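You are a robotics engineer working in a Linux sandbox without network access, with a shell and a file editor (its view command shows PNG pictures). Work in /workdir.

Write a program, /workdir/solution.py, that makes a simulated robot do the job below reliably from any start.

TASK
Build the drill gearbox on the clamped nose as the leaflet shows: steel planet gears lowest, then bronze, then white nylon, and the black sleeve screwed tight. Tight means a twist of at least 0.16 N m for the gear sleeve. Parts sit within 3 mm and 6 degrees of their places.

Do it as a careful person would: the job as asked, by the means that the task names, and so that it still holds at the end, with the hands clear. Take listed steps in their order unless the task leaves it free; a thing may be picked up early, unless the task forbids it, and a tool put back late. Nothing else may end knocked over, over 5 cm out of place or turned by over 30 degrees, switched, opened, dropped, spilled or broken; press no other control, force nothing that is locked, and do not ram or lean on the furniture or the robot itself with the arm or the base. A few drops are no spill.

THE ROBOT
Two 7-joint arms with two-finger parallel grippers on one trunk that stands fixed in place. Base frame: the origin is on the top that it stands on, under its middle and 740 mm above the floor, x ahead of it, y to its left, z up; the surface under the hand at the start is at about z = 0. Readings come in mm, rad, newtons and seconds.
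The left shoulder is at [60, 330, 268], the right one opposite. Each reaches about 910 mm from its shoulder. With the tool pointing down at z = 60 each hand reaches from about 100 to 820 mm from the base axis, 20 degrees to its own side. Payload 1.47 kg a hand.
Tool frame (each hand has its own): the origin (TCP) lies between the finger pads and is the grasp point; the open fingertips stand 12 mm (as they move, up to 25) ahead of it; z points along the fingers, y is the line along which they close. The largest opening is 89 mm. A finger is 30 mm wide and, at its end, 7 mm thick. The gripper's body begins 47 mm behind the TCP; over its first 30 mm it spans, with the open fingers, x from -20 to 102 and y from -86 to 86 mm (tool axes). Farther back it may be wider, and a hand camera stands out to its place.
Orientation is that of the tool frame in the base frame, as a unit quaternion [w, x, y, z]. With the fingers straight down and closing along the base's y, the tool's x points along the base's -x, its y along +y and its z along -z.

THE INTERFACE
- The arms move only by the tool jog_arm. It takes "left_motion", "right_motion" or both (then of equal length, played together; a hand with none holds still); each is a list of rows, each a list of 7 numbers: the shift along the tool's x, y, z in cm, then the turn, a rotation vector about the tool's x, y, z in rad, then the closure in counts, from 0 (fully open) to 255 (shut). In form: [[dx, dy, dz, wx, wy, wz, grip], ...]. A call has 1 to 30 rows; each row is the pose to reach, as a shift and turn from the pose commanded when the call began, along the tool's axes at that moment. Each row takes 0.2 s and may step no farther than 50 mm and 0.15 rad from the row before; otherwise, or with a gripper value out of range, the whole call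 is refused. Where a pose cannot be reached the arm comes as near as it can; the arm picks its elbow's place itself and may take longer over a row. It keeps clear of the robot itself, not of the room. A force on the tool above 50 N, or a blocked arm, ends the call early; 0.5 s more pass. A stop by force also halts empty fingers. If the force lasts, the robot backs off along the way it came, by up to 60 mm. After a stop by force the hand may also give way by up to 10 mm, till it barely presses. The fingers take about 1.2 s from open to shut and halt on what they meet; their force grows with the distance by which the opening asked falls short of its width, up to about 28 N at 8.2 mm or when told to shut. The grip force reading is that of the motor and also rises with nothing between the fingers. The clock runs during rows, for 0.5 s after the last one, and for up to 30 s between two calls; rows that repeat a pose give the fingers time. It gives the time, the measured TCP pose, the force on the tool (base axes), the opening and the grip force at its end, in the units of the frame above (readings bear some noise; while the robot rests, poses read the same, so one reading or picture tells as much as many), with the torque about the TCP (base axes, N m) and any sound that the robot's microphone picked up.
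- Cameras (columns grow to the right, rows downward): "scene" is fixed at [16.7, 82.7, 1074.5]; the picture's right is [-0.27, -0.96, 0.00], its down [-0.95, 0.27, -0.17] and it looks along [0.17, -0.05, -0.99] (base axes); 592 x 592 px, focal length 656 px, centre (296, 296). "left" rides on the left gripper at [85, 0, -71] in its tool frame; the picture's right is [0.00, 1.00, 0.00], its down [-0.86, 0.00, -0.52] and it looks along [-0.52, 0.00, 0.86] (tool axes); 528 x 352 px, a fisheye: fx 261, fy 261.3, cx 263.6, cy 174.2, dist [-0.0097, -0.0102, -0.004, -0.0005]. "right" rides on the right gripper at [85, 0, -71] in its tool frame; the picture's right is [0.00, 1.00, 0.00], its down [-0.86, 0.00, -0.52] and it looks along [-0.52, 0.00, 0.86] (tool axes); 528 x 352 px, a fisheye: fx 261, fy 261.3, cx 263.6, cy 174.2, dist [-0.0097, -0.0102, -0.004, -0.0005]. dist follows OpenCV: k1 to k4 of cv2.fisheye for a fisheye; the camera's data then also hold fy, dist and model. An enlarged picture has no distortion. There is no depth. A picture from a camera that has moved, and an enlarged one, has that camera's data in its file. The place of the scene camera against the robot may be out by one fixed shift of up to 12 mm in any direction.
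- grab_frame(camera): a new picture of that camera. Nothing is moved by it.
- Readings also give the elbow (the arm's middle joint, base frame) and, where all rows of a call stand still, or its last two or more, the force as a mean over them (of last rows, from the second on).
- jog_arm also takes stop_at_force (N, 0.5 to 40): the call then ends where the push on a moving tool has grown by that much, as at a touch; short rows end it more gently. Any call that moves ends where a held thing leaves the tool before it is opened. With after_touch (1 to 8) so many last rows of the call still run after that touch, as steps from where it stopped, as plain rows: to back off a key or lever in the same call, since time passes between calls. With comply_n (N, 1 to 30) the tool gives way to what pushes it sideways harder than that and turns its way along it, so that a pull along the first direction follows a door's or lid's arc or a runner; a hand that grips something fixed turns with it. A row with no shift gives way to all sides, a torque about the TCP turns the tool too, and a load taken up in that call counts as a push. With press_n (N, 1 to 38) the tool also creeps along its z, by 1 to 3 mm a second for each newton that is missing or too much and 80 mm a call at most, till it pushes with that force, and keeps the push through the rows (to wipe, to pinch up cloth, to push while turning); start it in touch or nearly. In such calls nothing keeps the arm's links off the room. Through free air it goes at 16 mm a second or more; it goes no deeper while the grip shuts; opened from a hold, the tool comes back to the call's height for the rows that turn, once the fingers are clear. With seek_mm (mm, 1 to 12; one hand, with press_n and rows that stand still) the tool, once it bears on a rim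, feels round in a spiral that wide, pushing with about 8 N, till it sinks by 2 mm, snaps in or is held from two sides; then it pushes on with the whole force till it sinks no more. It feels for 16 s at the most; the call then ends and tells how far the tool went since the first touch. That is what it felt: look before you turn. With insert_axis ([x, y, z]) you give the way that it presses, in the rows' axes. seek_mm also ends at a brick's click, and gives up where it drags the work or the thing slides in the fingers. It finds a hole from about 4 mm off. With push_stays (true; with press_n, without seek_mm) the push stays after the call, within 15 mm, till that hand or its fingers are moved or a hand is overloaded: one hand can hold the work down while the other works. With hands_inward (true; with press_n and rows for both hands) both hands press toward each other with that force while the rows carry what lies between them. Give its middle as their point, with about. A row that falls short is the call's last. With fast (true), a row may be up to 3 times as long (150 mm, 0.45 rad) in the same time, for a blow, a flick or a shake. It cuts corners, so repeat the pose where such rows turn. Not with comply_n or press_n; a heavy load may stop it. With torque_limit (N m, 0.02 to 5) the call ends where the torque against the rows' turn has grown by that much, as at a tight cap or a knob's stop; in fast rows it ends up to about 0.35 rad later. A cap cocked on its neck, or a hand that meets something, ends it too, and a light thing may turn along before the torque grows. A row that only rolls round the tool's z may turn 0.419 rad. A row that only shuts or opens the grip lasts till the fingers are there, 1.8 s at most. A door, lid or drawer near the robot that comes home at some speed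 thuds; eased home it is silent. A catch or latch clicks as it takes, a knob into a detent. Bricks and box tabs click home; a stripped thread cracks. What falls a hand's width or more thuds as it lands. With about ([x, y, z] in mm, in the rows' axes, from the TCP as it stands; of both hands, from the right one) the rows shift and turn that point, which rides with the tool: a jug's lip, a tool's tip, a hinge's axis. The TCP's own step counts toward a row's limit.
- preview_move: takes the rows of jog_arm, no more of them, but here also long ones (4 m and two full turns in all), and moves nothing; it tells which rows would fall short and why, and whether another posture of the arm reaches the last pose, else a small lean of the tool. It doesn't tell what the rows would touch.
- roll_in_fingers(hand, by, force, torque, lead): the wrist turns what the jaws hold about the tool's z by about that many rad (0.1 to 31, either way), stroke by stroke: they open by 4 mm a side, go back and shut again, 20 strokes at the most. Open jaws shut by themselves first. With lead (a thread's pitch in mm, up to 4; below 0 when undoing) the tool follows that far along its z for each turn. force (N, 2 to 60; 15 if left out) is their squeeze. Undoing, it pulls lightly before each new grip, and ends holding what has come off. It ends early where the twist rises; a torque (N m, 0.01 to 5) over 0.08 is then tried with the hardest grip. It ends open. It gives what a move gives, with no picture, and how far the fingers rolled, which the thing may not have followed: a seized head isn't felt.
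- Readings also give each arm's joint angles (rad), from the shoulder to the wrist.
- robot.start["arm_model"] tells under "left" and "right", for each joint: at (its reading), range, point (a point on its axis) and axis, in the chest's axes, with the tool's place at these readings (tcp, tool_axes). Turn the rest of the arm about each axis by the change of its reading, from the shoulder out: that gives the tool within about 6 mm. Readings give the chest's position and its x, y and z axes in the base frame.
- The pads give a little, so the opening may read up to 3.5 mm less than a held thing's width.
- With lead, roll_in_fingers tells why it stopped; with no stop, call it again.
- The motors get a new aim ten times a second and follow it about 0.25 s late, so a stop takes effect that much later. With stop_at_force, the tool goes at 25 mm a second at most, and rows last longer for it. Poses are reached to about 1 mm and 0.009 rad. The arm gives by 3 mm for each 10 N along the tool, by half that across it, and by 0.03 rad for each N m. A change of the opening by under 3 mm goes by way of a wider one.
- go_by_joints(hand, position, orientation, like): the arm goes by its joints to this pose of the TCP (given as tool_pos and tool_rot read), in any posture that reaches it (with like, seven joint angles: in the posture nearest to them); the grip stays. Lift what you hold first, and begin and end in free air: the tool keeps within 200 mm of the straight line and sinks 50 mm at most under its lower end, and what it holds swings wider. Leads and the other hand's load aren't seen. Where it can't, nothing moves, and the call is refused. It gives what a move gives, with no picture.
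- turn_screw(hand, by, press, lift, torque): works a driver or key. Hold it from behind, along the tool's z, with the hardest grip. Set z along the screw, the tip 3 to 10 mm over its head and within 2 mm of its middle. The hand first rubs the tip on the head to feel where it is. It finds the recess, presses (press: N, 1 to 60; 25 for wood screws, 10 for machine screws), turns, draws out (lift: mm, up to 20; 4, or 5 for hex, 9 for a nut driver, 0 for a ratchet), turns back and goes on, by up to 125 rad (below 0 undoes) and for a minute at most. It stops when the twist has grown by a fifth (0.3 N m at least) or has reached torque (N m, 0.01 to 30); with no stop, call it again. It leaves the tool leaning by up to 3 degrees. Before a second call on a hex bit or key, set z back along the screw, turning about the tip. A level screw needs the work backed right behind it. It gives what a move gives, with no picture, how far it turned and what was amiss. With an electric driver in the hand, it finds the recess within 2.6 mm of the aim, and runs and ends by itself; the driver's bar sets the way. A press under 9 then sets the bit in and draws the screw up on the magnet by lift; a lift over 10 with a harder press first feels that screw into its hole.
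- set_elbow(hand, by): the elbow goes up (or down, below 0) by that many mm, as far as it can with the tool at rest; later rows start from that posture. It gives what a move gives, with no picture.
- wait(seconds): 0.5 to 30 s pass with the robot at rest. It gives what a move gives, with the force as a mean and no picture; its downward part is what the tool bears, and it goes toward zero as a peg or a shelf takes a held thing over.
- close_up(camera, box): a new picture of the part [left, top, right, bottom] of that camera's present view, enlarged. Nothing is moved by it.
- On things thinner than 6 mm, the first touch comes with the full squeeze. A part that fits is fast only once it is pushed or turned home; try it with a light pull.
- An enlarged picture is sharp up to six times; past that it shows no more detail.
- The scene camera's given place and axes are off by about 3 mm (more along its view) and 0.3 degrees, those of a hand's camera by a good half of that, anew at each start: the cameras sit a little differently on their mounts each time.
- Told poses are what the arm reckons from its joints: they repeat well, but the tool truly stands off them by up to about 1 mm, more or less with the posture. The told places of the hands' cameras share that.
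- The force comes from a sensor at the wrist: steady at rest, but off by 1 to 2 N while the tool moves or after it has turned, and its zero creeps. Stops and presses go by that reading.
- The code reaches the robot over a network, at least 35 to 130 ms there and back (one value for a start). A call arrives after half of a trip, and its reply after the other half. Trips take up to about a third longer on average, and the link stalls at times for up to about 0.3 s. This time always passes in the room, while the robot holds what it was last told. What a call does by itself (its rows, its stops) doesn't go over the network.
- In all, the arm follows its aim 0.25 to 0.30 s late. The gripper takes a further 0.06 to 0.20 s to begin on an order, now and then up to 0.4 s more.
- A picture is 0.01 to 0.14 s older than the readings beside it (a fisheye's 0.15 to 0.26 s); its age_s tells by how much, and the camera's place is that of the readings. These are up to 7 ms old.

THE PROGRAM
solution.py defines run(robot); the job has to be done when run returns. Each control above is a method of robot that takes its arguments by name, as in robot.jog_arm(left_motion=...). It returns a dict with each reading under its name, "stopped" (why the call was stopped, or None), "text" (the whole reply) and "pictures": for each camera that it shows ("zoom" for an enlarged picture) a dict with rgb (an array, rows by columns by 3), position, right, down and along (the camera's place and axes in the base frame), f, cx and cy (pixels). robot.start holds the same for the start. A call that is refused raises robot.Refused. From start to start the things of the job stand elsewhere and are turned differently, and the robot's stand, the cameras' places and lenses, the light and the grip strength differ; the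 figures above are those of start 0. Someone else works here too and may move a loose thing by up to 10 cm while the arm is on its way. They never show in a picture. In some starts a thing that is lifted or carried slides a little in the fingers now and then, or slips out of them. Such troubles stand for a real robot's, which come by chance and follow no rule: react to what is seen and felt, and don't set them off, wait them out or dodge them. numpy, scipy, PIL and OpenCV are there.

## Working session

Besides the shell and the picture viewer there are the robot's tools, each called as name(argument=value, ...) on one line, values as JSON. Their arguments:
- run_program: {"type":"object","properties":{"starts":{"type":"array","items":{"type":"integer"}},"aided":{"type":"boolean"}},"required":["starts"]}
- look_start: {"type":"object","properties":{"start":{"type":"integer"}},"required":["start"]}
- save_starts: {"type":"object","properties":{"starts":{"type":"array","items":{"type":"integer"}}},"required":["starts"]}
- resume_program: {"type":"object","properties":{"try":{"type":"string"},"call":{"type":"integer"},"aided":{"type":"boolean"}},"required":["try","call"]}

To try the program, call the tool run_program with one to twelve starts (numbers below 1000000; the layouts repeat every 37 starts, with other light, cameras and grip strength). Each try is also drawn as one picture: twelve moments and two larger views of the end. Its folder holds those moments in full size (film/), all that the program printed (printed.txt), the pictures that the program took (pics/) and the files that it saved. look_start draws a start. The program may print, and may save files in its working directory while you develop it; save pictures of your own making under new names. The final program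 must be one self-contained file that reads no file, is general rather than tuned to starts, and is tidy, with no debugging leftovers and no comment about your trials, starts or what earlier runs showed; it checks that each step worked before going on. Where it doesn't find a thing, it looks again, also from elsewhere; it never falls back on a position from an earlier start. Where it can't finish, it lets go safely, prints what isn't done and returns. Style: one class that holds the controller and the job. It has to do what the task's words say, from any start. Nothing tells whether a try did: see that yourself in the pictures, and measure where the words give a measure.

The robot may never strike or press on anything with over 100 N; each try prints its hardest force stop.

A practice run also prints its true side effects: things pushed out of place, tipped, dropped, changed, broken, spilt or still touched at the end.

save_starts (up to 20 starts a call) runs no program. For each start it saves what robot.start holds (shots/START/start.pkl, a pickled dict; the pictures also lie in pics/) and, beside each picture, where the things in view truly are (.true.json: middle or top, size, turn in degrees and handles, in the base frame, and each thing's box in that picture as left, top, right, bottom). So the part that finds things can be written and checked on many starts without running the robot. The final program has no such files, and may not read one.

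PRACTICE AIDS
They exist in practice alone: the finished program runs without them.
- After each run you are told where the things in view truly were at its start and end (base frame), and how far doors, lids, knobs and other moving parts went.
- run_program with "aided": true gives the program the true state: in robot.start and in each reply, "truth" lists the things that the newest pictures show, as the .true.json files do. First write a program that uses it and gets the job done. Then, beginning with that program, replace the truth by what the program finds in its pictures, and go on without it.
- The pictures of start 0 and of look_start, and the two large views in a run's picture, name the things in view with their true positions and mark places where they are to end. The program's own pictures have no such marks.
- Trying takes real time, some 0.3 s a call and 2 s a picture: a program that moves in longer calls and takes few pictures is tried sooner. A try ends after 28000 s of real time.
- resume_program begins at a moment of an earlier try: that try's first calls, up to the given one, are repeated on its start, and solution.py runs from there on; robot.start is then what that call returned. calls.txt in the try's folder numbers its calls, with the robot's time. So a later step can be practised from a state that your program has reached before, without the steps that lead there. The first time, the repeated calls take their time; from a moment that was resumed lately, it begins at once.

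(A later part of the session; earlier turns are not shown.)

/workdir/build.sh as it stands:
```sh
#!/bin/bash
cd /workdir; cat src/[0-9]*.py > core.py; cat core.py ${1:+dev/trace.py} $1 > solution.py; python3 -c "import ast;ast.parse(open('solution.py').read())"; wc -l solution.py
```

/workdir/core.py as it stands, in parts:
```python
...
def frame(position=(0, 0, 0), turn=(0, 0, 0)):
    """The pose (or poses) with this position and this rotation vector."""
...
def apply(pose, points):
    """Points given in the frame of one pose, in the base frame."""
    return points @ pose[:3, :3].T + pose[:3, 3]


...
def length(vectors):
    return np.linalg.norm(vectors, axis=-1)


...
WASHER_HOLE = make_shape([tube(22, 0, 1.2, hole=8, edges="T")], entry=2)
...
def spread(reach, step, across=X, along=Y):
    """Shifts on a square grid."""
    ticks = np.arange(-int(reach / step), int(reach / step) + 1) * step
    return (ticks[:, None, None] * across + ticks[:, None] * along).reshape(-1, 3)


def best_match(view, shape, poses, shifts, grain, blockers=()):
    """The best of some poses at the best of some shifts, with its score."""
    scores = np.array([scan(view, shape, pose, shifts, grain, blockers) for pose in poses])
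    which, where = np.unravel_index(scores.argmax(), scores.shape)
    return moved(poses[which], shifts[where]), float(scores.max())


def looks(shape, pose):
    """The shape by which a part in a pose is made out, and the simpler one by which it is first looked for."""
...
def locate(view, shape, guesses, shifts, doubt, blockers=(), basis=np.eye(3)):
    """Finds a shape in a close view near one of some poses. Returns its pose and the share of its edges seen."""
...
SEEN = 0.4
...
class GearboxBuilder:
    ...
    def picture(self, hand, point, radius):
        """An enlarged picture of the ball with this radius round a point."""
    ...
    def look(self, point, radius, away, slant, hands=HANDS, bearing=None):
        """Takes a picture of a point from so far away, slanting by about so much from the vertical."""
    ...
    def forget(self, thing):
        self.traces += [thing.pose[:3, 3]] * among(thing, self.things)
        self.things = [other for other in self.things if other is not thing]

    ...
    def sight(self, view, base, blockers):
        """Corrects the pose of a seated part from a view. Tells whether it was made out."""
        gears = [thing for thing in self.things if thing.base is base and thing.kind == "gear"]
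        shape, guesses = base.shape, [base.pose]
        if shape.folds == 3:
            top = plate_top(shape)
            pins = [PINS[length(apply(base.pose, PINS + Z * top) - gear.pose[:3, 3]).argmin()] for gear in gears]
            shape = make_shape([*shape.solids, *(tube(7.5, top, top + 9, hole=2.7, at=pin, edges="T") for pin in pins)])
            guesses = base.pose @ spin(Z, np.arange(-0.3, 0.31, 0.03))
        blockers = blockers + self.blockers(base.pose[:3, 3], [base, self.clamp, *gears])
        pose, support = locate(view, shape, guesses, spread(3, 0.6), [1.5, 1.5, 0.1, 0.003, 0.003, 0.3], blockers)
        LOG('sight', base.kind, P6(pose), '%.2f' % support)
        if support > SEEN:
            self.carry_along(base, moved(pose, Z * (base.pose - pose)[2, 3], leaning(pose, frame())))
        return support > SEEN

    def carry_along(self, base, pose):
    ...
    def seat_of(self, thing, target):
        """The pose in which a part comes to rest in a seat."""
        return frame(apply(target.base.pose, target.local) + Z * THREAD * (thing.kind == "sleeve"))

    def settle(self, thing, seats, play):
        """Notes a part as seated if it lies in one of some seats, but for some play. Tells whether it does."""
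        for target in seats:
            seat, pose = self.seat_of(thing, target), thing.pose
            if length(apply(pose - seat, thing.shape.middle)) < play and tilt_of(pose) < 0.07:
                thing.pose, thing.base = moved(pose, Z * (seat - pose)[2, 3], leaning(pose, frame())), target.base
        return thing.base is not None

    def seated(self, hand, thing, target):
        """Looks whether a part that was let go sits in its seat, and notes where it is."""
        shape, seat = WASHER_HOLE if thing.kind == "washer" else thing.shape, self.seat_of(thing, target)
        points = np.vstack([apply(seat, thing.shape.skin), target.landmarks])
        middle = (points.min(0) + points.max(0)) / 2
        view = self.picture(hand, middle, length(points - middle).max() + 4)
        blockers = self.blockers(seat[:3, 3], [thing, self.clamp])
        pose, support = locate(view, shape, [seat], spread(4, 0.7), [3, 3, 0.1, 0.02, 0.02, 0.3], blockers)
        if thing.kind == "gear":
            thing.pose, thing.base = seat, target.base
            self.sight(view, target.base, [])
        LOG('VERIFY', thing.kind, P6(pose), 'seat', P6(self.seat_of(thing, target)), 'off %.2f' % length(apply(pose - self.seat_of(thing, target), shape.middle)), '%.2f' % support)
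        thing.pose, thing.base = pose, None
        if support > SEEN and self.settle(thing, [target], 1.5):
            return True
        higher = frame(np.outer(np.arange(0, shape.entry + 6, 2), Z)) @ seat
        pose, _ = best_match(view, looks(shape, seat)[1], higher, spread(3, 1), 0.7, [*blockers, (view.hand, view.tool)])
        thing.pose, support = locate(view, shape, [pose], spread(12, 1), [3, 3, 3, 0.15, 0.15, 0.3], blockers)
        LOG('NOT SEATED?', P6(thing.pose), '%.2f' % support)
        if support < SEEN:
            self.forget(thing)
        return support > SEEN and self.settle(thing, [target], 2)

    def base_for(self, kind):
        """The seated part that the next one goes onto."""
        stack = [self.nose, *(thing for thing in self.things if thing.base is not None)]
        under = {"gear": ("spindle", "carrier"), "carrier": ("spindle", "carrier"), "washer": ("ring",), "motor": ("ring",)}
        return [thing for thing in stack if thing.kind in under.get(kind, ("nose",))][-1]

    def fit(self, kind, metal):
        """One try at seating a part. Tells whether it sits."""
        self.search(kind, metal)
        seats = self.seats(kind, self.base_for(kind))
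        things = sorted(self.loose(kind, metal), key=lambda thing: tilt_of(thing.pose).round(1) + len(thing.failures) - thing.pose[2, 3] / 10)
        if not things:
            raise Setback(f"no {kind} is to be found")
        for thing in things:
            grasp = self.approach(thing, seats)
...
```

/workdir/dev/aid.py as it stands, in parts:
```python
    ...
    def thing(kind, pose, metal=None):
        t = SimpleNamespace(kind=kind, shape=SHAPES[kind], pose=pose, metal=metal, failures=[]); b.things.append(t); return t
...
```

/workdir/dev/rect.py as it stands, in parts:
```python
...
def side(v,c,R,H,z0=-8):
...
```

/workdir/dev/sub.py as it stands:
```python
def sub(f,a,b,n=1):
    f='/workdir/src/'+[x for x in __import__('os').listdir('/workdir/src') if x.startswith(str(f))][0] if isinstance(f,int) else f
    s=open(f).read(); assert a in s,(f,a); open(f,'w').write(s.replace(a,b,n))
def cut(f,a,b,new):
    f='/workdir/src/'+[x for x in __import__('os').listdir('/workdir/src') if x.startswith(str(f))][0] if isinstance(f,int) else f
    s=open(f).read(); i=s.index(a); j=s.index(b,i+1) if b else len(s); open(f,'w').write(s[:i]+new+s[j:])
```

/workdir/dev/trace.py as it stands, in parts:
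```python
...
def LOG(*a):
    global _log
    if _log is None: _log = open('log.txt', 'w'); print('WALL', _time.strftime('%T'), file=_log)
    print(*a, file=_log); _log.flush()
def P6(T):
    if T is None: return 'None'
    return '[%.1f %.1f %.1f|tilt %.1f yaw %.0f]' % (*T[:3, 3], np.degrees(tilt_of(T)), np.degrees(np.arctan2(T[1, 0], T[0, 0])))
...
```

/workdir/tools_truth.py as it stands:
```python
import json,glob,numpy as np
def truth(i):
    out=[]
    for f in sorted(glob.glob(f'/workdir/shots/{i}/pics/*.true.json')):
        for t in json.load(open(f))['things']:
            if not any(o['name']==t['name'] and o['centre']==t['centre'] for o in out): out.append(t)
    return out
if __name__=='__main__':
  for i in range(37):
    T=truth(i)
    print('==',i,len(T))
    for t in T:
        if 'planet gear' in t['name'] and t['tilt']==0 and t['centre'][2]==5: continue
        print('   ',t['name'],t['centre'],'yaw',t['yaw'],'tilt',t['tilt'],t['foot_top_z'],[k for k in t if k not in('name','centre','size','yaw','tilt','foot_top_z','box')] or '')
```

```bash
cd /workdir && cat src/4_vision.py; cat dev/rep.sh; cat dev/u3.py; cat dev/kin.py
```

```text
# ---------------------------------------------------------------- seeing

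CAMERA = frame((85, 0, -71)) @ spin(Y, -0.5421) @ spin(Z, np.pi / 2)
BODY_MARGIN = 8
WAY_MARGIN = 14


def make_view(picture, tool, correction, width):
    """A picture with its camera's data, the tool's pose and the fingers' opening."""
    axes = np.array([picture["right"], picture["down"], picture["along"]])
    return SimpleNamespace(rgb=np.float32(picture["rgb"]), eye=picture["position"] + correction, axes=axes,
                           f=picture["f"], centre=np.array([picture["cx"], picture["cy"]]) - 0.5,
                           tool=tool, hand=gripper(round(width)), fields={})


def project(view, points):
    local = (points - view.eye) @ view.axes.T
    return local[..., :2] / np.maximum(local[..., 2:], 1) * view.f + view.centre


def scale_at(view, point):
    """Pixels to a millimetre at a point."""
    return view.f / max((point - view.eye) @ view.axes[2], 1)


def in_picture(view, pixels, border=2):
    return ((pixels > border) & (pixels < np.array(view.rgb.shape[1::-1]) - 1 - border)).all(-1)


def pick_pixels(image, pixels):
    """An image's values at pixels; beyond it, those at its border."""
    columns, rows = (np.clip(pixels[..., k] + 0.5, 0, image.shape[1 - k] - 1).astype(np.int32) for k in (0, 1))
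    return image[rows, columns]


def edge_field(view, blur):
    """For each pixel, the edge's direction (its doubled angle, as a complex number), long where it is distinct."""
    blur = 1.4 ** max(round(np.log(blur) / np.log(1.4)), -1)
    if blur not in view.fields:
        tone = cv2.GaussianBlur(np.log(view.rgb + 20), (0, 0), blur)
        across, down = (cv2.Sobel(tone, cv2.CV_32F, 1 - k, k, scale=np.hypot(blur, 1) / 8) for k in (0, 1))
        xx, yy, xy = ((a * b).sum(-1) for a, b in ((across, across), (down, down), (across, down)))
        field = (xx - yy + 2j * xy) / (xx + yy + 0.06 ** 2)
        view.fields[blur] = np.pad(field[1:-1, 1:-1], 1).astype(np.complex64)
    return view.fields[blur]


def busy_at(view, points):
    """Whether a view has sharp edges about each of some points."""
    scale = scale_at(view, points.reshape(-1, 3).mean(0))
    edges = np.float32(np.abs(edge_field(view, 0.8 * scale)) > 0.6)
    return pick_pixels(cv2.blur(edges, (round(4.5 * scale),) * 2), project(view, points)) > 0.25


def rim_points(shape, spacing):
    """Points on the shape's top and bottom edges, with the edges' directions."""
    if spacing not in shape.traced:
        lines = [np.hstack(trace(rim + Z * level, spacing)) for solid in shape.solids
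                 for mark, level in (("t", solid.top), ("b", solid.bottom)) for rim, marks in zip(solid.rims, (mark, mark.upper()))
                 if marks in solid.edges]
        for solid in (solid for solid in shape.solids if "r" in solid.edges):
            lines += [np.hstack([solid.rims[0] + Z * level, np.tile(Z, (len(solid.rims[0]), 1))])
                      for level in np.linspace(solid.bottom, solid.top, 5)[1:-1]]
        shape.traced[spacing] = np.vstack([np.zeros((0, 6)), *lines])
    return shape.traced[spacing]


def outline(view, shape, pose, spacing, blockers=()):
    """The points of a shape's edges that a view shows, and each edge's normal in the picture."""
    eye = apply(inverse(pose), view.eye)
    lines = [rim_points(shape, spacing)]
    for solid in shape.solids:
        if "s" in solid.edges:
            rays = (solid.rims[0] - eye) @ [1, 1j, 0]
            bearings = np.angle(rays / rays.mean())
            count = int((solid.top - solid.bottom) / spacing) + 1
            levels = solid.bottom + (np.arange(count) + 0.5) * (solid.top - solid.bottom) / count
            if np.ptp(bearings) < 2:
                lines += [np.column_stack([np.tile(solid.rims[0][k, :2], (count, 1)), levels, np.tile(Z, (count, 1))])
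                          for k in (bearings.argmin(), bearings.argmax())]
    lines = np.vstack(lines)
    points, directions = apply(pose, lines[:, :3]), lines[:, 3:] @ pose[:3, :3].T
    pixels = project(view, points)
    tangents = project(view, points + 0.1 * directions) - pixels
    seen = ~hidden(shape, pose, points, view.eye, 0.15) & (length(tangents) > 0.025 * scale_at(view, pose[:3, 3]))
    for other, place in blockers:
        seen[seen] = ~hidden(other, place, points[seen], view.eye, 0.15)
    return points[seen], unit(tangents[seen]) @ [[0, -1], [1, 0]]


def scan(view, shape, pose, shifts, grain, blockers=()):
    """How well a shape's edges match a view, for each shift of its pose; grain is the misfit borne, in mm."""
    points, normals = outline(view, shape, pose, max(round(shape.size / 7, 1), 0.8), blockers)
    field = edge_field(view, grain * scale_at(view, pose[:3, 3]))
    local = np.float32((points - view.eye) @ view.axes.T) + np.float32(shifts @ view.axes.T)[:, None]
    pixels = local[..., :2] / local[..., 2:] * np.float32(view.f) + np.float32(view.centre)
    return (pick_pixels(field, pixels) @ np.complex64((normals @ [1, -1j]) ** 2)).real / max(len(points), 20)


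def edge_offsets(view, points, normals, reach):
    """How far along its normal the picture's edge lies from each point (mm), how that changes as the
    point moves, how distinct the edge is, and toward which side it gets darker."""
    local = (points - view.eye) @ view.axes.T
    scale = view.f / local[:, 2]
    span = max(reach * scale.mean(), 1.5)
    blur = max(0.6, round(span / 6))
    if ("smooth", blur) not in view.fields:
        view.fields["smooth", blur] = cv2.GaussianBlur(view.rgb, (0, 0), blur)
    step = span / 8
    offsets = np.arange(-10, 11) * step
    pixels = project(view, points)
    grid = np.float32(pixels[:, None] + normals[:, None] * offsets[:, None])
    lead = np.float32(normals[:, None] * max(step, 0.7))
    ahead, behind = (cv2.remap(view.fields["smooth", blur], grid + sign * lead, None, cv2.INTER_LINEAR) for sign in (1, -1))
    contrast = length(ahead - behind) / np.sqrt(length(ahead + behind) + 60)
    agreement = (pick_pixels(edge_field(view, blur), grid) * (normals @ [1, -1j])[:, None] ** 2).real
    before, here, after = contrast[:, :-2], contrast[:, 1:-1], contrast[:, 2:]
    merit = (here > before) * (here >= after) * np.maximum(agreement[:, 1:-1], 0) * np.sqrt(here) / (1 + (offsets[1:-1] / span) ** 2)
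    best = (np.arange(len(points)), merit.argmax(1))
    peak = 0.5 * (before - after)[best] / np.minimum((before - 2 * here + after)[best], -1e-6)
    distinct = (merit[best] > 0) * np.maximum(agreement[:, 1:-1][best], 0) * in_picture(view, pixels, span + 2)
    slopes = np.column_stack([normals, -(normals * local[:, :2]).sum(1) / local[:, 2]]) @ view.axes
    darker = ((behind - ahead).sum(-1) / (behind + ahead + 1).sum(-1))[:, 1:-1][best]
    return (offsets[1:-1][best[1]] + np.clip(peak, -1, 1) * step) / scale, slopes, distinct, np.tanh(6 * darker) / scale


def refine(views, shape, pose, doubt, reaches, blockers=(), basis=np.eye(3), expected=None):
    """Fits a shape's pose to the edges in views. Returns it with the share of its edges that are there.

    doubt is how far it may be from the expected pose: three shifts and three turns, along the axes of
    basis. Bright faces bleed a little into dark ones; by how much is fitted along with the pose.
    """
    expected = pose if expected is None else expected
    axes = block_diag(basis, basis, 1)
    stiffness = axes @ np.diag(1 / np.square([*doubt, 0.3])) @ axes.T
    support = 0.0
    for reach in reaches:
        middle, rows = apply(pose, shape.middle), []
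        for view in views:
            points, normals = outline(view, shape, pose, max(round(shape.size / 25, 1), 0.3), [*blockers, (view.hand, view.tool)])
            if len(points):
                offsets, slopes, distinct, darker = edge_offsets(view, points, normals, reach)
                rows.append(np.column_stack([slopes, np.cross(points - middle, slopes), darker, offsets, distinct]))
        if not rows:
            return pose, 0.0
        slopes, offsets, distinct = np.hsplit(np.vstack(rows), [7, 8])
        noise = max(reach / 4, 0.6 / scale_at(views[0], middle))
        gone = np.array([*(middle - apply(expected, shape.middle)), *leaning(expected, pose), 0])
        step = np.zeros((7, 1))
        for widen in (4, 2, 1, 1):
            weights = distinct / (1 + ((offsets - slopes @ step) / (noise * widen)) ** 2)
            pull = slopes.T * weights.T * 60 / max(len(slopes), 60) / noise ** 2
            step = np.linalg.solve(pull @ slopes + stiffness, pull @ offsets - stiffness @ gone[:, None])
        pose = moved(pose, step[:3, 0], step[3:6, 0], middle)
        support = float((np.minimum(2 * distinct, 1) * (np.abs(offsets - slopes @ step) < 2 * noise)).sum() / max(len(slopes), 60))
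    return pose, support


def spread(reach, step, across=X, along=Y):
    """Shifts on a square grid."""
    ticks = np.arange(-int(reach / step), int(reach / step) + 1) * step
    return (ticks[:, None, None] * across + ticks[:, None] * along).reshape(-1, 3)


def best_match(view, shape, poses, shifts, grain, blockers=()):
    """The best of some poses at the best of some shifts, with its score."""
    scores = np.array([scan(view, shape, pose, shifts, grain, blockers) for pose in poses])
    which, where = np.unravel_index(scores.argmax(), scores.shape)
    return moved(poses[which], shifts[where]), float(scores.max())


def looks(shape, pose):
    """The shape by which a part in a pose is made out, and the simpler one by which it is first looked for."""
    if shape is SHAPES["gear"] and abs(pose[2, 2]) < 0.4:
        shape = GEAR_ON_EDGE
    elif shape is SHAPES["carrier"] and pose[2, 2] < -0.7:
        shape = CARRIER_ON_PINS
    return shape, shape.rough or shape


def locate(view, shape, guesses, shifts, doubt, blockers=(), basis=np.eye(3)):
    """Finds a shape in a close view near one of some poses. Returns its pose and the share of its edges seen."""
    cover = [*blockers, (view.hand, view.tool)]
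    shape, rough = looks(shape, guesses[0])
    pose, _ = best_match(view, rough, guesses, shifts, 0.7, cover)
    reaches = (2, 1.2, 0.7, 0.4, 0.3)
    if shape is GEAR_ON_EDGE:
        swung = [moved(pose, [0, 0, 0], Z * swing, apply(pose, shape.middle)) for swing in np.arange(-0.3, 0.31, 0.06)]
        pose, _ = best_match(view, rough, swung, spread(1.5, 0.5), 0.4, cover)
    if shape.folds > 2:
        toothed = shape.folds > 3
        count, grain = (6, 0.25) if toothed else (20, 0.6)
        turned = pose @ spin(Z, compass(count) / shape.folds)
        pose, _ = best_match(view, shape, turned, spread(5 * grain, grain, *view.axes[:2]), grain, cover)
        reaches = (0.5, 0.4, 0.3, 0.2) if toothed else reaches
    return refine([view], shape, pose, doubt, reaches, blockers, basis, guesses[0])


# ---------------------------------------------------------------- maps of the bench

CELL = 4
BENCH = np.stack(np.meshgrid(np.arange(-160.0, 720, CELL), np.arange(-720.0, 720, CELL), 0, indexing="ij"), -1)[:, :, 0]


def cover(wanted, reach, least):
    """The middles of patches of the bench that take in its wanted cells, but for those with fewer than least."""
    wanted, spots, side = wanted.copy(), [], 2 * round(reach / CELL) + 1

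    def around(cell):
        return np.abs(BENCH - cell).max(-1) < side * CELL / 2

    while wanted.any():
        counts = cv2.boxFilter(np.float32(wanted), -1, (side, side), normalize=False, borderType=cv2.BORDER_CONSTANT)
        first = around(BENCH[wanted][BENCH[wanted][:, 1].argmin()])
        patch = wanted & around(BENCH[first][counts[first].argmax()])
        cells = BENCH[patch]
        if len(cells) >= least:
            spots.append(cells[length(cells - (cells.min(0) + cells.max(0)) / 2).argmin()])
        wanted &= ~patch
    return spots


def wooden(rgb):
    red, green, blue = np.moveaxis(rgb, -1, 0)
    return (red > 1.12 * green) & (red < 1.6 * green) & (green > 1.22 * blue)


def pad(mask, reach):
    """A mask grown by so many cells (or shrunk, below 0)."""
    return ndimage.distance_transform_edt(~mask) <= reach if reach > 0 else ndimage.distance_transform_edt(mask) > -reach


def hull_of_largest(mask):
    labels = ndimage.label(mask)[0]
    largest = labels == np.bincount(labels[mask], minlength=1).argmax()
    corners = cv2.convexHull(np.argwhere(largest)[:, ::-1].astype(np.int32))
    return cv2.fillConvexPoly(np.zeros(mask.shape, np.uint8), corners, 1) > 0


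def rectangles(votes, xs, ys, margins, turn):
    """Poses at which a rectangle with these limits holds votes above 0, and its margins along x and y hold
    votes below 0, with a score up to 1. It is turned by no more than turn. The best come first."""
    ticks = np.arange(-240.0, 241, CELL)
    grid = np.stack(np.meshgrid(ticks, ticks, 0, indexing="ij"), -1)[:, :, 0]
    angles, scores = np.arange(-turn, turn, 0.025), []
    for angle in angles:
        x, y = np.moveaxis(apply(spin(Z, -angle), grid)[..., :2], -1, 0)
        inside = (x > xs[0]) & (x < xs[1]) & (y > ys[0]) & (y < ys[1])
        beside = ~inside & (x > xs[0] - margins[0]) & (x < xs[1] + margins[1]) & (y > ys[0] - margins[2]) & (y < ys[1] + margins[2])
        scores.append(cv2.filter2D(votes, -1, np.float32(inside / inside.sum() - beside / beside.sum()) / 2, borderType=cv2.BORDER_CONSTANT))
    best, which = np.max(scores, 0), np.argmax(scores, 0)
    peaks = np.argwhere((best == ndimage.maximum_filter(best, round(1.6 * np.ptp(ys) / CELL))) & (best > 0))
    found = [(float(best[i, j]), frame(BENCH[i, j], Z * angles[which[i, j]])) for i, j in peaks]
    return sorted(found, key=lambda pair: -pair[0])


@lru_cache(maxsize=None)
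def rests(kind):
    """The ways in which a kind of thing may rest on the bench, with its middle over the origin."""
    shape, ways = SHAPES[kind], []
    for tilt, count in RESTS.get(kind, [(0, 1)]):
        poses = spin(Z, compass(count)) @ spin(Y, tilt) @ frame(-shape.middle)
        ways.append(frame(-Z * lowest(poses[0], shape.skin)) @ poses)
    return ways


def along_rays(view, points, level):
    """The points at a level that a view shows in line with these."""
    rays = points - view.eye
    return view.eye + rays * ((level - view.eye[2]) / rays[..., 2])[..., None]


#!/bin/bash
# rep.sh RUN : one-line-per-event digest
for d in /workdir/runs/$1*; do echo "== $d"; grep -v '^  #' $d/log.txt | grep -E "${2:-WALL|MISSING|SETBACK|NOT SEATED|TIGHT|STEP|Error}" | cut -c1-${3:-150}; tail -5 $d/printed.txt | cut -c1-250; done
from kin import *
from tools_truth import truth
import sys
KIND = {'output spindle': 'spindle', 'planet carrier': 'carrier', 'ring gear': 'ring', 'thrust washer': 'washer', 'drill motor': 'motor', 'gear sleeve': 'sleeve'}
def bare():
    b=fromdump('036_start47','s03')
    b.things=[]; b.sides=[-700,700]
    for h in HANDS:
        b.setpose(h,parking(b.arms[h])); b.parked[h]=b.links(h)
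    b.working=set(); b.mat=np.ones_like(b.mat)&(BENCH[...,0]>100)&(BENCH[...,0]<450)
    return b
def tight():
  for i in range(37):
    seen=[]
    for t in truth(i):
        c=np.array(t['centre'],float)
        if any(t['name']==n and length(c-p)<3 for n,p in seen): continue
        seen.append((t['name'],c))
        r=min(length(c[:2]-[60,s*330]) for s in (1,-1)); m=length(c[:2])
        if (r<130 or m<118) and t['tilt']<10: yield i,KIND.get(t['name'],'gear'),c,r,m
if __name__=='__main__':
  b=bare()
  for i,kind,c,r,m in tight():
    b.things=[]; th=b.add(kind,frame([c[0],c[1],0])); b.sides=[-700,700]
    t0=time.time(); g=b.plan(th,b.spots(th,TIPS_UPRIGHT.get(kind,(0,))))
    print(i,kind,c[:2],'r %.0f m %.0f'%(r,m),g and (g.hand,'%.2f'%g.cost,P6(g.tool@spin(X,np.pi))),'%.1fs'%(time.time()-t0))
"""offline kinematic robot: follows commands exactly, no pictures"""
from off import *
class Kin(GearboxBuilder):
    rows=0
    def setpose(self,hand,T):
        q=solve(self.arms[hand],T)[0][0]; x,y,z,w=Rotation.from_matrix(T[:3,:3]).as_quat()
        self.readings={**self.readings,hand+'_tool_pos':T[:3,3]+self.offset[hand],hand+'_tool_rot':[w,x,y,z],hand+'_joint angles':q}
        self.commanded[hand]=T
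    def setw(self,hand):
        w=np.interp(self.order[hand],[0,50,100,150,200,230,255],[88.8,72.2,54,36.6,18.9,8.1,-.8])
        if self.order[hand]==255: w=self.wanted
        self.readings={**self.readings,hand+'_gripper_width':w}
    def follow(self,hand,poses,rest=0,**g):
        poses=list(poses); prev=self.commanded[hand]
        for p in poses:
            d=inverse(prev)@p; assert length(d[:3,3])<50 and length(turn_of(d))<.15,('step',length(d[:3,3]),length(turn_of(d))); prev=p
        self.rows+=len(poses)+rest; self.setpose(hand,poses[-1]); self.setw(hand)
    def grip(self,hand,width): self.order[hand]=closure(width); self.setw(hand)
    def pick(self,thing,grasp): self.wanted=thing.shape.width; super().pick(thing,grasp)
    def picture(self,hand,point,radius): return None
def fromdump(run,name):
    i=int(run.split('start')[1]); b=Kin(SimpleNamespace(start=pickle.load(open(f'/workdir/shots/{i%37}/start.pkl','rb'))))
    d=pickle.load(open(f'/workdir/runs/{run}/{name}.pkl','rb')); r=d.pop('readings',None); b.__dict__.update(d); b.floor=ABOVE_PARTS
    for t in b.things+[t for t in b.load.values() if t]: t.shape=SHAPES[t.kind]
    for h in HANDS: b.setpose(h,b.commanded[h]); b.order[h]=0; b.setw(h)
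    return b
```

```bash
cd /workdir && cat dev/sub.py && cat > dev/ed.py <<'EOF'
from sub import *
cut(9, '    def seated(self', '    def base_for', '''    def seated(self, hand, thing, target):
        """Looks whether a part that was let go sits in its seat, if need be also from another side."""
        seat = self.seat_of(thing, target)
        points = np.vstack([apply(seat, thing.shape.skin), target.landmarks])
        middle = (points.min(0) + points.max(0)) / 2
        radius = length(points - middle).max() + 4
        if self.sits(self.picture(hand, middle, radius), thing, target):
            return True
        self.bearing += 2.4
        view = self.look(middle, radius, 190, 0.45, bearing=self.bearing)
        if view and self.sits(view, thing, target):
            return True
        if not thing.made_out:
            self.forget(thing)
        return False

    def sits(self, view, thing, target):
        """Whether a view shows a part in its seat. Notes where it is, if it is made out in the seat or above it."""
        shape, seat = WASHER_HOLE if thing.kind == "washer" else thing.shape, self.seat_of(thing, target)
        blockers = self.blockers(seat[:3, 3], [thing, self.clamp])
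        sway = 0.003 if thing.kind == "washer" else 0.02
        pose, support = locate(view, shape, [seat], spread(4, 0.7), [3, 3, 0.1, sway, sway, 0.3], blockers)
        if thing.kind == "gear":
            thing.pose, thing.base = seat, target.base
            self.sight(view, target.base, [])
        LOG('VERIFY', thing.kind, P6(pose), 'seat', P6(self.seat_of(thing, target)), 'off %.2f' % length(apply(pose - self.seat_of(thing, target), shape.middle)), '%.2f' % support)
        thing.pose, thing.base = pose, None
        if support > SEEN and self.settle(thing, [target], 1.5):
            return True
        higher = frame(np.outer(np.arange(0, shape.entry + 6, 2), Z)) @ seat
        pose, _ = best_match(view, looks(shape, seat)[1], higher, spread(3, 1), 0.7, [*blockers, (view.hand, view.tool)])
        thing.pose, support = locate(view, shape, [pose], spread(12, 1), [3, 3, 3, 7 * sway, 7 * sway, 0.3], blockers)
        LOG('NOT SEATED?', P6(thing.pose), '%.2f' % support)
        thing.made_out = support > SEEN
        return thing.made_out and self.settle(thing, [target], 2)

''')
EOF
./py ed.py && ./build.sh dev/full.py && cat dev/full.py && python3 dev/names.py core.py | tail -5
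```

```text
def sub(f,a,b,n=1):
    f='/workdir/src/'+[x for x in __import__('os').listdir('/workdir/src') if x.startswith(str(f))][0] if isinstance(f,int) else f
    s=open(f).read(); assert a in s,(f,a); open(f,'w').write(s.replace(a,b,n))
def cut(f,a,b,new):
    f='/workdir/src/'+[x for x in __import__('os').listdir('/workdir/src') if x.startswith(str(f))][0] if isinstance(f,int) else f
    s=open(f).read(); i=s.index(a); j=s.index(b,i+1) if b else len(s); open(f,'w').write(s[:i]+new+s[j:])
1905 solution.py
unused []
no such attr set() unused methods set()
```

```bash
cd /workdir && cat > dev/ed.py <<'EOF'
from sub import *
sub(9, '''        if self.sits(self.picture(hand, middle, radius), thing, target):
            return True
        self.bearing += 2.4
        view = self.look(middle, radius, 190, 0.45, bearing=self.bearing)
        if view and self.sits(view, thing, target):
            return True
        if not thing.made_out:
            self.forget(thing)
        return False

    def sits(self, view, thing, target):
        """Whether a view shows a part in its seat. Notes where it is, if it is made out in the seat or above it."""
''', '''        seen = self.find_at_seat(self.picture(hand, middle, radius), thing, target)
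        if thing.base is None:
            self.bearing += 2.4
            view = self.look(middle, radius, 190, 0.45, bearing=self.bearing)
            seen = self.find_at_seat(view, thing, target) if view else seen
        if not seen:
            self.forget(thing)
        return thing.base is not None

    def find_at_seat(self, view, thing, target):
        """Notes where a view shows a part, in its seat or above it. Tells whether it is made out."""
''')
sub(9, '''        thing.made_out = support > SEEN
        return thing.made_out and self.settle(thing, [target], 2)
''', '''        if support > SEEN:
            self.settle(thing, [target], 2)
        return support > SEEN
''')
EOF
./py ed.py && ./build.sh dev/full.py && python3 dev/names.py core.py | tail -5
```

```text
1905 solution.py
unused []
no such attr set() unused methods set()
```

run_program(starts=[4,5,6,18,21,24])

```text
start 4: the program ran to its end; ended at 271 s after 145 calls; force stops 0; side effects: none; picture: runs/043_start4/film.png
truly, at the start (base frame, mm): output spindle middle [165.0, -244.0, 27.0], turned 109.0 degrees; steel planet gear middle [113.0, 31.0, 5.0], turned -101.0 degrees; steel planet gear middle [276.0, -24.0, 5.0], turned -26.0 degrees; steel planet gear middle [292.0, 124.0, 5.0], turned -40.0 degrees; planet carrier middle [260.0, -193.0, 23.0], turned 126.0 degrees; bronze planet gear middle [412.0, 25.0, 5.0], turned 39.0 degrees; bronze planet gear middle [327.0, 63.0, 5.0], turned -52.0 degrees; bronze planet gear middle [304.0, 200.0, 5.0], turned -121.0 degrees; planet carrier middle [133.0, -30.0, 11.0], turned -52.0 degrees; nylon planet gear middle [190.0, 117.0, 5.0], turned 102.0 degrees; nylon planet gear middle [240.0, -62.0,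 5.0], turned 80.0 degrees; nylon planet gear middle [408.0, 98.0, 5.0], turned -162.0 degrees; ring gear middle [234.0, 295.0, 22.0], turned 15.0 degrees; thrust washer middle [318.0, -122.0, 27.0], turned 90.0 degrees; drill motor middle [349.0, 147.0, 38.0], turned -84.0 degrees; gear sleeve middle [326.0, 295.0, 29.0], turned 56.0 degrees
truly, at the end (base frame, mm): output spindle middle [165.0, -244.0, 27.0], turned 109.0 degrees; steel planet gear middle [113.0, 31.0, 5.0], turned -101.0 degrees; steel planet gear middle [276.0, -24.0, 5.0], turned -26.0 degrees; steel planet gear middle [292.0, 124.0, 5.0], turned -40.0 degrees; bronze planet gear middle [412.0, 25.0, 5.0], turned 39.0 degrees; bronze planet gear middle [327.0, 63.0, 5.0], turned -52.0 degrees; bronze planet gear middle [304.0, 200.0, 5.0], turned -121.0 degrees; planet carrier middle [133.0, -30.0, 11.0], turned -52.0 degrees; nylon planet gear middle [190.0, 117.0, 5.0], turned 102.0 degrees; nylon planet gear middle [240.0, -62.0, 5.0], turned 80.0 degrees; nylon planet gear middle [408.0, 98.0, 5.0], turned -162.0 degrees; ring gear middle [234.0, 295.0, 22.0], turned 15.0 degrees; thrust washer middle [318.0, -122.0, 27.0], turned 90.0 degrees; drill motor middle [349.0, 147.0, 38.0], turned -84.0 degrees; gear sleeve middle [326.0, 295.0, 29.0], turned 56.0 degrees; thumb nut middle [200.0, -546.0, 139.0], turned -90.0 degrees
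Trying again: there is no free way for the hand.
Trying again: there is no free way for the hand.
Trying again: there is no free way for the hand.
Trying again: there is no free way for the hand.
Trying again: there is no free way for the hand.
Trying again: there is no free way for the hand.
Trying again: there is no free way for the hand.
Trying again: there is no free way for the hand.
Trying again: there is no free way for the hand.
Trying again: there is no free way for the hand.
Trying again: there is no free way for the hand.
Trying again: there is no free way for the hand.
Not done (too many tries failed): spindle, steel gear, steel gear, steel gear, carrier, bronze gear, bronze gear, bronze gear, carrier, nylon gear, nylon gear, nylon gear, ring, washer, motor, sleeve, tightening the sleeve.
The hands aren't clear: there is no free way for the hand.

start 5: the program ran to its end; ended at 2430 s after 1558 calls; force stops 0; side effects: none; picture: runs/043_start5/film.png
truly, at the start (base frame, mm): output spindle middle [160.0, 36.0, 27.0], turned -37.0 degrees; steel planet gear middle [177.0, 105.0, 5.0], turned -65.0 degrees; steel planet gear middle [212.0, 77.0, 5.0], turned 51.0 degrees; steel planet gear middle [109.0, 37.0, 5.0], turned -170.0 degrees; planet carrier middle [387.0, -280.0, 23.0], turned -158.0 degrees; bronze planet gear middle [124.0, -84.0, 5.0], turned -77.0 degrees; bronze planet gear middle [265.0, 104.0, 5.0], turned -45.0 degrees; bronze planet gear middle [291.0, -20.0, 5.0], turned 141.0 degrees; planet carrier middle [111.0, -65.0, 11.0], turned -149.0 degrees; nylon planet gear middle [304.0, 277.0, 5.0], turned -38.0 degrees; nylon planet gear middle [320.0, -89.0, 5.0], turned -177.0 degrees; nylon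 planet gear middle [289.0, 166.0, 5.0], turned 161.0 degrees; ring gear middle [191.0, 196.0, 22.0], turned 147.0 degrees; thrust washer middle [295.0, -193.0, 27.0], turned 80.0 degrees; drill motor middle [344.0, -22.0, 38.0], turned 0.0 degrees; gear sleeve middle [28.0, 112.0, 29.0], turned -7.0 degrees
truly, at the end (base frame, mm): output spindle middle [220.0, -20.0, 49.0], turned -46.0 degrees; steel planet gear middle [224.0, -7.0, 71.0], turned -35.0 degrees; steel planet gear middle [229.0, -30.0, 71.0], turned -151.0 degrees; steel planet gear middle [41.0, 24.0, 5.0], turned 180.0 degrees; planet carrier middle [221.0, -20.0, 78.0], turned 165.0 degrees; bronze planet gear middle [230.0, -10.0, 84.0], turned -40.0 degrees; bronze planet gear middle [224.0, -33.0, 84.0], turned 13.0 degrees; bronze planet gear middle [208.0, -16.0, 84.0], turned 172.0 degrees; planet carrier middle [220.0, -19.0, 91.0], turned -164.0 degrees; nylon planet gear middle [224.0, -6.0, 97.0], turned -64.0 degrees; nylon planet gear middle [207.0, -23.0, 71.0], turned -148.0 degrees; nylon planet gear middle [230.0, -28.0, 97.0], turned 145.0 degrees; ring gear middle [191.0, 196.0, 22.0], turned 147.0 degrees; thrust washer middle [295.0, -193.0, 27.0], turned 80.0 degrees; drill motor middle [344.0, -22.0, 38.0], turned 0.0 degrees; gear sleeve middle [28.0, 112.0, 29.0], turned -7.0 degrees
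Trying again: the gear isn't where it was.
Trying again: the gear isn't where it was.
Trying again: no gear is to be found.
Trying again: no gear is to be found.
Trying again: the gear can't be reached.
Trying again: no gear is to be found.
Trying again: no gear is to be found.
Trying again: no gear is to be found.
Trying again: no gear is to be found.
Trying again: no gear is to be found.
Trying again: no gear is to be found.
Trying again: no gear is to be found.
Trying again: no gear is to be found.
Trying again: no gear is to be found.
Not done (too many tries failed): nylon gear, ring, washer, motor, sleeve, tightening the sleeve.

start 6: the program ran to its end; ended at 1021 s after 567 calls; force stops 0; side effects: none; picture: runs/043_start6/film.png
truly, at the start (base frame, mm): output spindle middle [229.0, -91.0, 27.0], turned -144.0 degrees; steel planet gear middle [249.0, 125.0, 5.0], turned 33.0 degrees; steel planet gear middle [325.0, 69.0, 5.0], turned -56.0 degrees; steel planet gear middle [111.0, 54.0, 5.0], turned 34.0 degrees; planet carrier middle [378.0, -4.0, 11.0], turned 137.0 degrees; bronze planet gear middle [298.0, 211.0, 5.0], turned 177.0 degrees; bronze planet gear middle [321.0, 13.0, 5.0], turned 131.0 degrees; bronze planet gear middle [247.0, 50.0, 5.0], turned -172.0 degrees; planet carrier middle [350.0, -84.0, 11.0], turned -128.0 degrees; nylon planet gear middle [156.0, -49.0, 5.0], turned -1.0 degrees; nylon planet gear middle [265.0, 10.0, 5.0], turned 164.0 degrees; nylon planet gear middle [86.0, -49.0, 5.0], turned 7.0 degrees; ring gear middle [87.0, 230.0, 22.0], turned 169.0 degrees; thrust washer middle [270.0, -155.0, 27.0], turned 90.0 degrees; drill motor middle [232.0, -300.0, 38.0], turned -22.0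 degrees; gear sleeve middle [399.0, 187.0, 29.0], turned -165.0 degrees
truly, at the end (base frame, mm): output spindle middle [220.0, -20.0, 49.0], turned -115.0 degrees; steel planet gear middle [212.0, -9.0, 71.0], turned -92.0 degrees; steel planet gear middle [215.0, -32.0, 71.0], turned -46.0 degrees; steel planet gear middle [233.0, -18.0, 71.0], turned -87.0 degrees; planet carrier middle [220.0, -19.0, 78.0], turned 119.0 degrees; bronze planet gear middle [213.0, -8.0, 84.0], turned -63.0 degrees; bronze planet gear middle [233.0, -20.0, 84.0], turned -101.0 degrees; bronze planet gear middle [213.0, -31.0, 84.0], turned -157.0 degrees; planet carrier middle [219.0, -20.0, 91.0], turned -76.0 degrees; nylon planet gear middle [222.0, -33.0, 97.0], turned 122.0 degrees; nylon planet gear middle [229.0, -11.0, 97.0], turned -153.0 degrees; nylon planet gear middle [207.0, -16.0, 97.0], turned 7.0 degrees; ring gear middle [219.0, -20.0, 84.0], turned 170.0 degrees; thrust washer middle [219.0, -20.0, 105.0], turned 84.0 degrees; drill motor middle [220.0, -21.0, 132.0], turned -104.0 degrees; gear sleeve middle [220.0, -20.0, 83.0], turned 160.0 degrees
Trying again: the gear isn't where it was.
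The gearbox is built and its sleeve is tight.

start 18: the program ran to its end; ended at 914 s after 516 calls; force stops 0; side effects: none; picture: runs/043_start18/film.png
truly, at the start (base frame, mm): output spindle middle [413.0, -44.0, 27.0], turned -17.0 degrees; steel planet gear middle [174.0, 11.0, 5.0], turned -59.0 degrees; steel planet gear middle [81.0, 64.0, 5.0], turned -107.0 degrees; steel planet gear middle [376.0, 83.0, 5.0], turned -16.0 degrees; planet carrier middle [133.0, -69.0, 11.0], turned 180.0 degrees; bronze planet gear middle [394.0, 16.0, 5.0], turned -57.0 degrees; bronze planet gear middle [298.0, 300.0, 5.0], turned 167.0 degrees; bronze planet gear middle [316.0, 118.0, 5.0], turned -25.0 degrees; planet carrier middle [299.0, -12.0, 11.0], turned -37.0 degrees; nylon planet gear middle [161.0, 176.0, 5.0], turned -52.0 degrees; nylon planet gear middle [355.0, 34.0, 5.0], turned -67.0 degrees; nylon planet gear middle [177.0, 64.0, 5.0], turned 93.0 degrees; ring gear middle [239.0, 105.0, 22.0], turned -123.0 degrees; thrust washer middle [248.0, -141.0, 27.0], turned 70.0 degrees; drill motor middle [109.0, -9.0, 38.0], turned -8.0 degrees; gear sleeve middle [232.0, 242.0, 29.0], turned 70.0 degrees
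truly, at the end (base frame, mm): output spindle middle [220.0, -20.0, 49.0], turned -33.0 degrees; steel planet gear middle [232.0, -27.0, 71.0], turned 78.0 degrees; steel planet gear middle [209.0, -26.0, 71.0], turned -144.0 degrees; steel planet gear middle [221.0, -7.0, 71.0], turned -76.0 degrees; planet carrier middle [220.0, -20.0, 91.0], turned 105.0 degrees; bronze planet gear middle [232.0, -27.0, 84.0], turned 47.0 degrees; bronze planet gear middle [210.0, -27.0, 84.0], turned -150.0 degrees; bronze planet gear middle [221.0, -7.0, 84.0], turned -95.0 degrees; planet carrier middle [221.0, -20.0, 78.0], turned -29.0 degrees; nylon planet gear middle [233.0, -23.0, 97.0], turned -54.0 degrees; nylon planet gear middle [210.0, -29.0, 97.0], turned -161.0 degrees; nylon planet gear middle [217.0, -7.0, 97.0], turned -37.0 degrees; ring gear middle [220.0, -20.0, 84.0], turned -120.0 degrees; thrust washer middle [220.0, -20.0, 104.0], turned 88.0 degrees; drill motor middle [220.0, -21.0, 132.0], turned -24.0 degrees; gear sleeve middle [220.0, -20.0, 83.0], turned 56.0 degrees
The gearbox is built and its sleeve is tight.

start 21: the program ran to its end; ended at 1066 s after 570 calls; force stops 0; side effects: none; picture: runs/043_start21/film.png
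truly, at the start (base frame, mm): output spindle middle [198.0, 130.0, 27.0], turned 103.0 degrees; steel planet gear middle [365.0, 123.0, 5.0], turned 173.0 degrees; steel planet gear middle [246.0, 80.0, 5.0], turned -154.0 degrees; steel planet gear middle [245.0, 127.0, 5.0], turned -100.0 degrees; planet carrier middle [100.0, -170.0, 11.0], turned 174.0 degrees; bronze planet gear middle [82.0, 125.0, 5.0], turned -125.0 degrees; bronze planet gear middle [317.0, 218.0, 5.0], turned 90.0 degrees; bronze planet gear middle [9.0, -96.0, 5.0], turned 137.0 degrees; planet carrier middle [330.0, -303.0, 11.0], turned -110.0 degrees; nylon planet gear middle [79.0, 91.0, 5.0], turned -93.0 degrees; nylon planet gear middle [424.0, -141.0, 5.0], turned 150.0 degrees; nylon planet gear middle [284.0, 10.0, 5.0], turned -9.0 degrees; ring gear middle [305.0, 144.0, 22.0], turned 175.0 degrees; thrust washer middle [264.0, -173.0, 27.0], turned 83.0 degrees; drill motor middle [182.0, -76.0, 29.0], turned -16.0 degrees; gear sleeve middle [363.0, -2.0, 29.0], turned -38.0 degrees
truly, at the end (base frame, mm): output spindle middle [220.0, -20.0, 49.0], turned 90.0 degrees; steel planet gear middle [220.0, -7.0, 71.0], turned 120.0 degrees; steel planet gear middle [231.0, -27.0, 71.0], turned -136.0 degrees; steel planet gear middle [209.0, -27.0, 71.0], turned -118.0 degrees; planet carrier middle [221.0, -20.0, 78.0], turned -150.0 degrees; bronze planet gear middle [209.0, -27.0, 84.0], turned 91.0 degrees; bronze planet gear middle [221.0, -7.0, 84.0], turned -1.0 degrees; planet carrier middle [221.0, -20.0, 91.0], turned -44.0 degrees; nylon planet gear middle [231.0, -29.0, 97.0], turned 92.0 degrees; nylon planet gear middle [209.0, -23.0, 97.0], turned -103.0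 degrees; nylon planet gear middle [224.0, -7.0, 97.0], turned -102.0 degrees; ring gear middle [221.0, -20.0, 84.0], turned 143.0 degrees; thrust washer middle [221.0, -20.0, 104.0], turned 99.0 degrees; drill motor middle [220.0, -20.0, 132.0], turned -22.0 degrees; gear sleeve middle [220.0, -20.0, 83.0], turned -17.0 degrees; thumb nut middle [200.0, -596.0, 139.0], turned -90.0 degrees
Trying again: the gear slipped out.
Trying again: the motor isn't where it was.
The gearbox is built and its sleeve is tight.

start 24: the program ran to its end; ended at 764 s after 422 calls; force stops 0; side effects: none; picture: runs/043_start24/film.png
truly, at the start (base frame, mm): output spindle middle [142.0, -92.0, 27.0], turned -67.0 degrees; steel planet gear middle [242.0, 130.0, 5.0], turned 21.0 degrees; steel planet gear middle [150.0, 60.0, 5.0], turned 141.0 degrees; steel planet gear middle [107.0, 29.0, 5.0], turned 1.0 degrees; planet carrier middle [409.0, -257.0, 11.0], turned 80.0 degrees; bronze planet gear middle [413.0, -18.0, 5.0], turned -113.0 degrees; bronze planet gear middle [338.0, -1.0, 5.0], turned -20.0 degrees; bronze planet gear middle [93.0, -119.0, 5.0], turned 20.0 degrees; planet carrier middle [334.0, -251.0, 11.0], turned -34.0 degrees; nylon planet gear middle [357.0, 129.0, 5.0], turned 59.0 degrees; nylon planet gear middle [358.0, 89.0, 5.0], turned -26.0 degrees; nylon planet gear middle [-7.0, 164.0, 5.0], turned -30.0 degrees; ring gear middle [307.0, -60.0, 22.0], turned -96.0 degrees; thrust washer middle [313.0, -133.0, 27.0], turned 91.0 degrees; drill motor middle [89.0, -199.0, 38.0], turned 92.0 degrees; gear sleeve middle [361.0, 233.0, 29.0], turned 100.0 degrees
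truly, at the end (base frame, mm): output spindle middle [220.0, -20.0, 49.0], turned -64.0 degrees; steel planet gear middle [226.0, -32.0, 71.0], turned 36.0 degrees; steel planet gear middle [207.0, -19.0, 71.0], turned -10.0 degrees; steel planet gear middle [227.0, -10.0, 71.0], turned -129.0 degrees; planet carrier middle [220.0, -20.0, 78.0], turned 104.0 degrees; bronze planet gear middle [233.0, -24.0, 84.0], turned -14.0 degrees; bronze planet gear middle [211.0, -29.0, 84.0], turned 31.0 degrees; bronze planet gear middle [217.0, -8.0, 84.0], turned 76.0 degrees; planet carrier middle [220.0, -20.0, 91.0], turned -29.0 degrees; nylon planet gear middle [232.0, -26.0, 97.0], turned 159.0 degrees; nylon planet gear middle [209.0, -27.0, 97.0], turned 65.0 degrees; ring gear middle [221.0, -20.0, 84.0], turned -100.0 degrees; thrust washer middle [220.0, -20.0, 104.0], turned 90.0 degrees; drill motor middle [219.0, -20.0, 132.0], turned 123.0 degrees; gear sleeve middle [220.0, -20.0, 83.0], turned 70.0 degrees; thumb nut middle [200.0, -596.0, 139.0], turned -90.0 degrees
The gearbox is built and its sleeve is tight.
```

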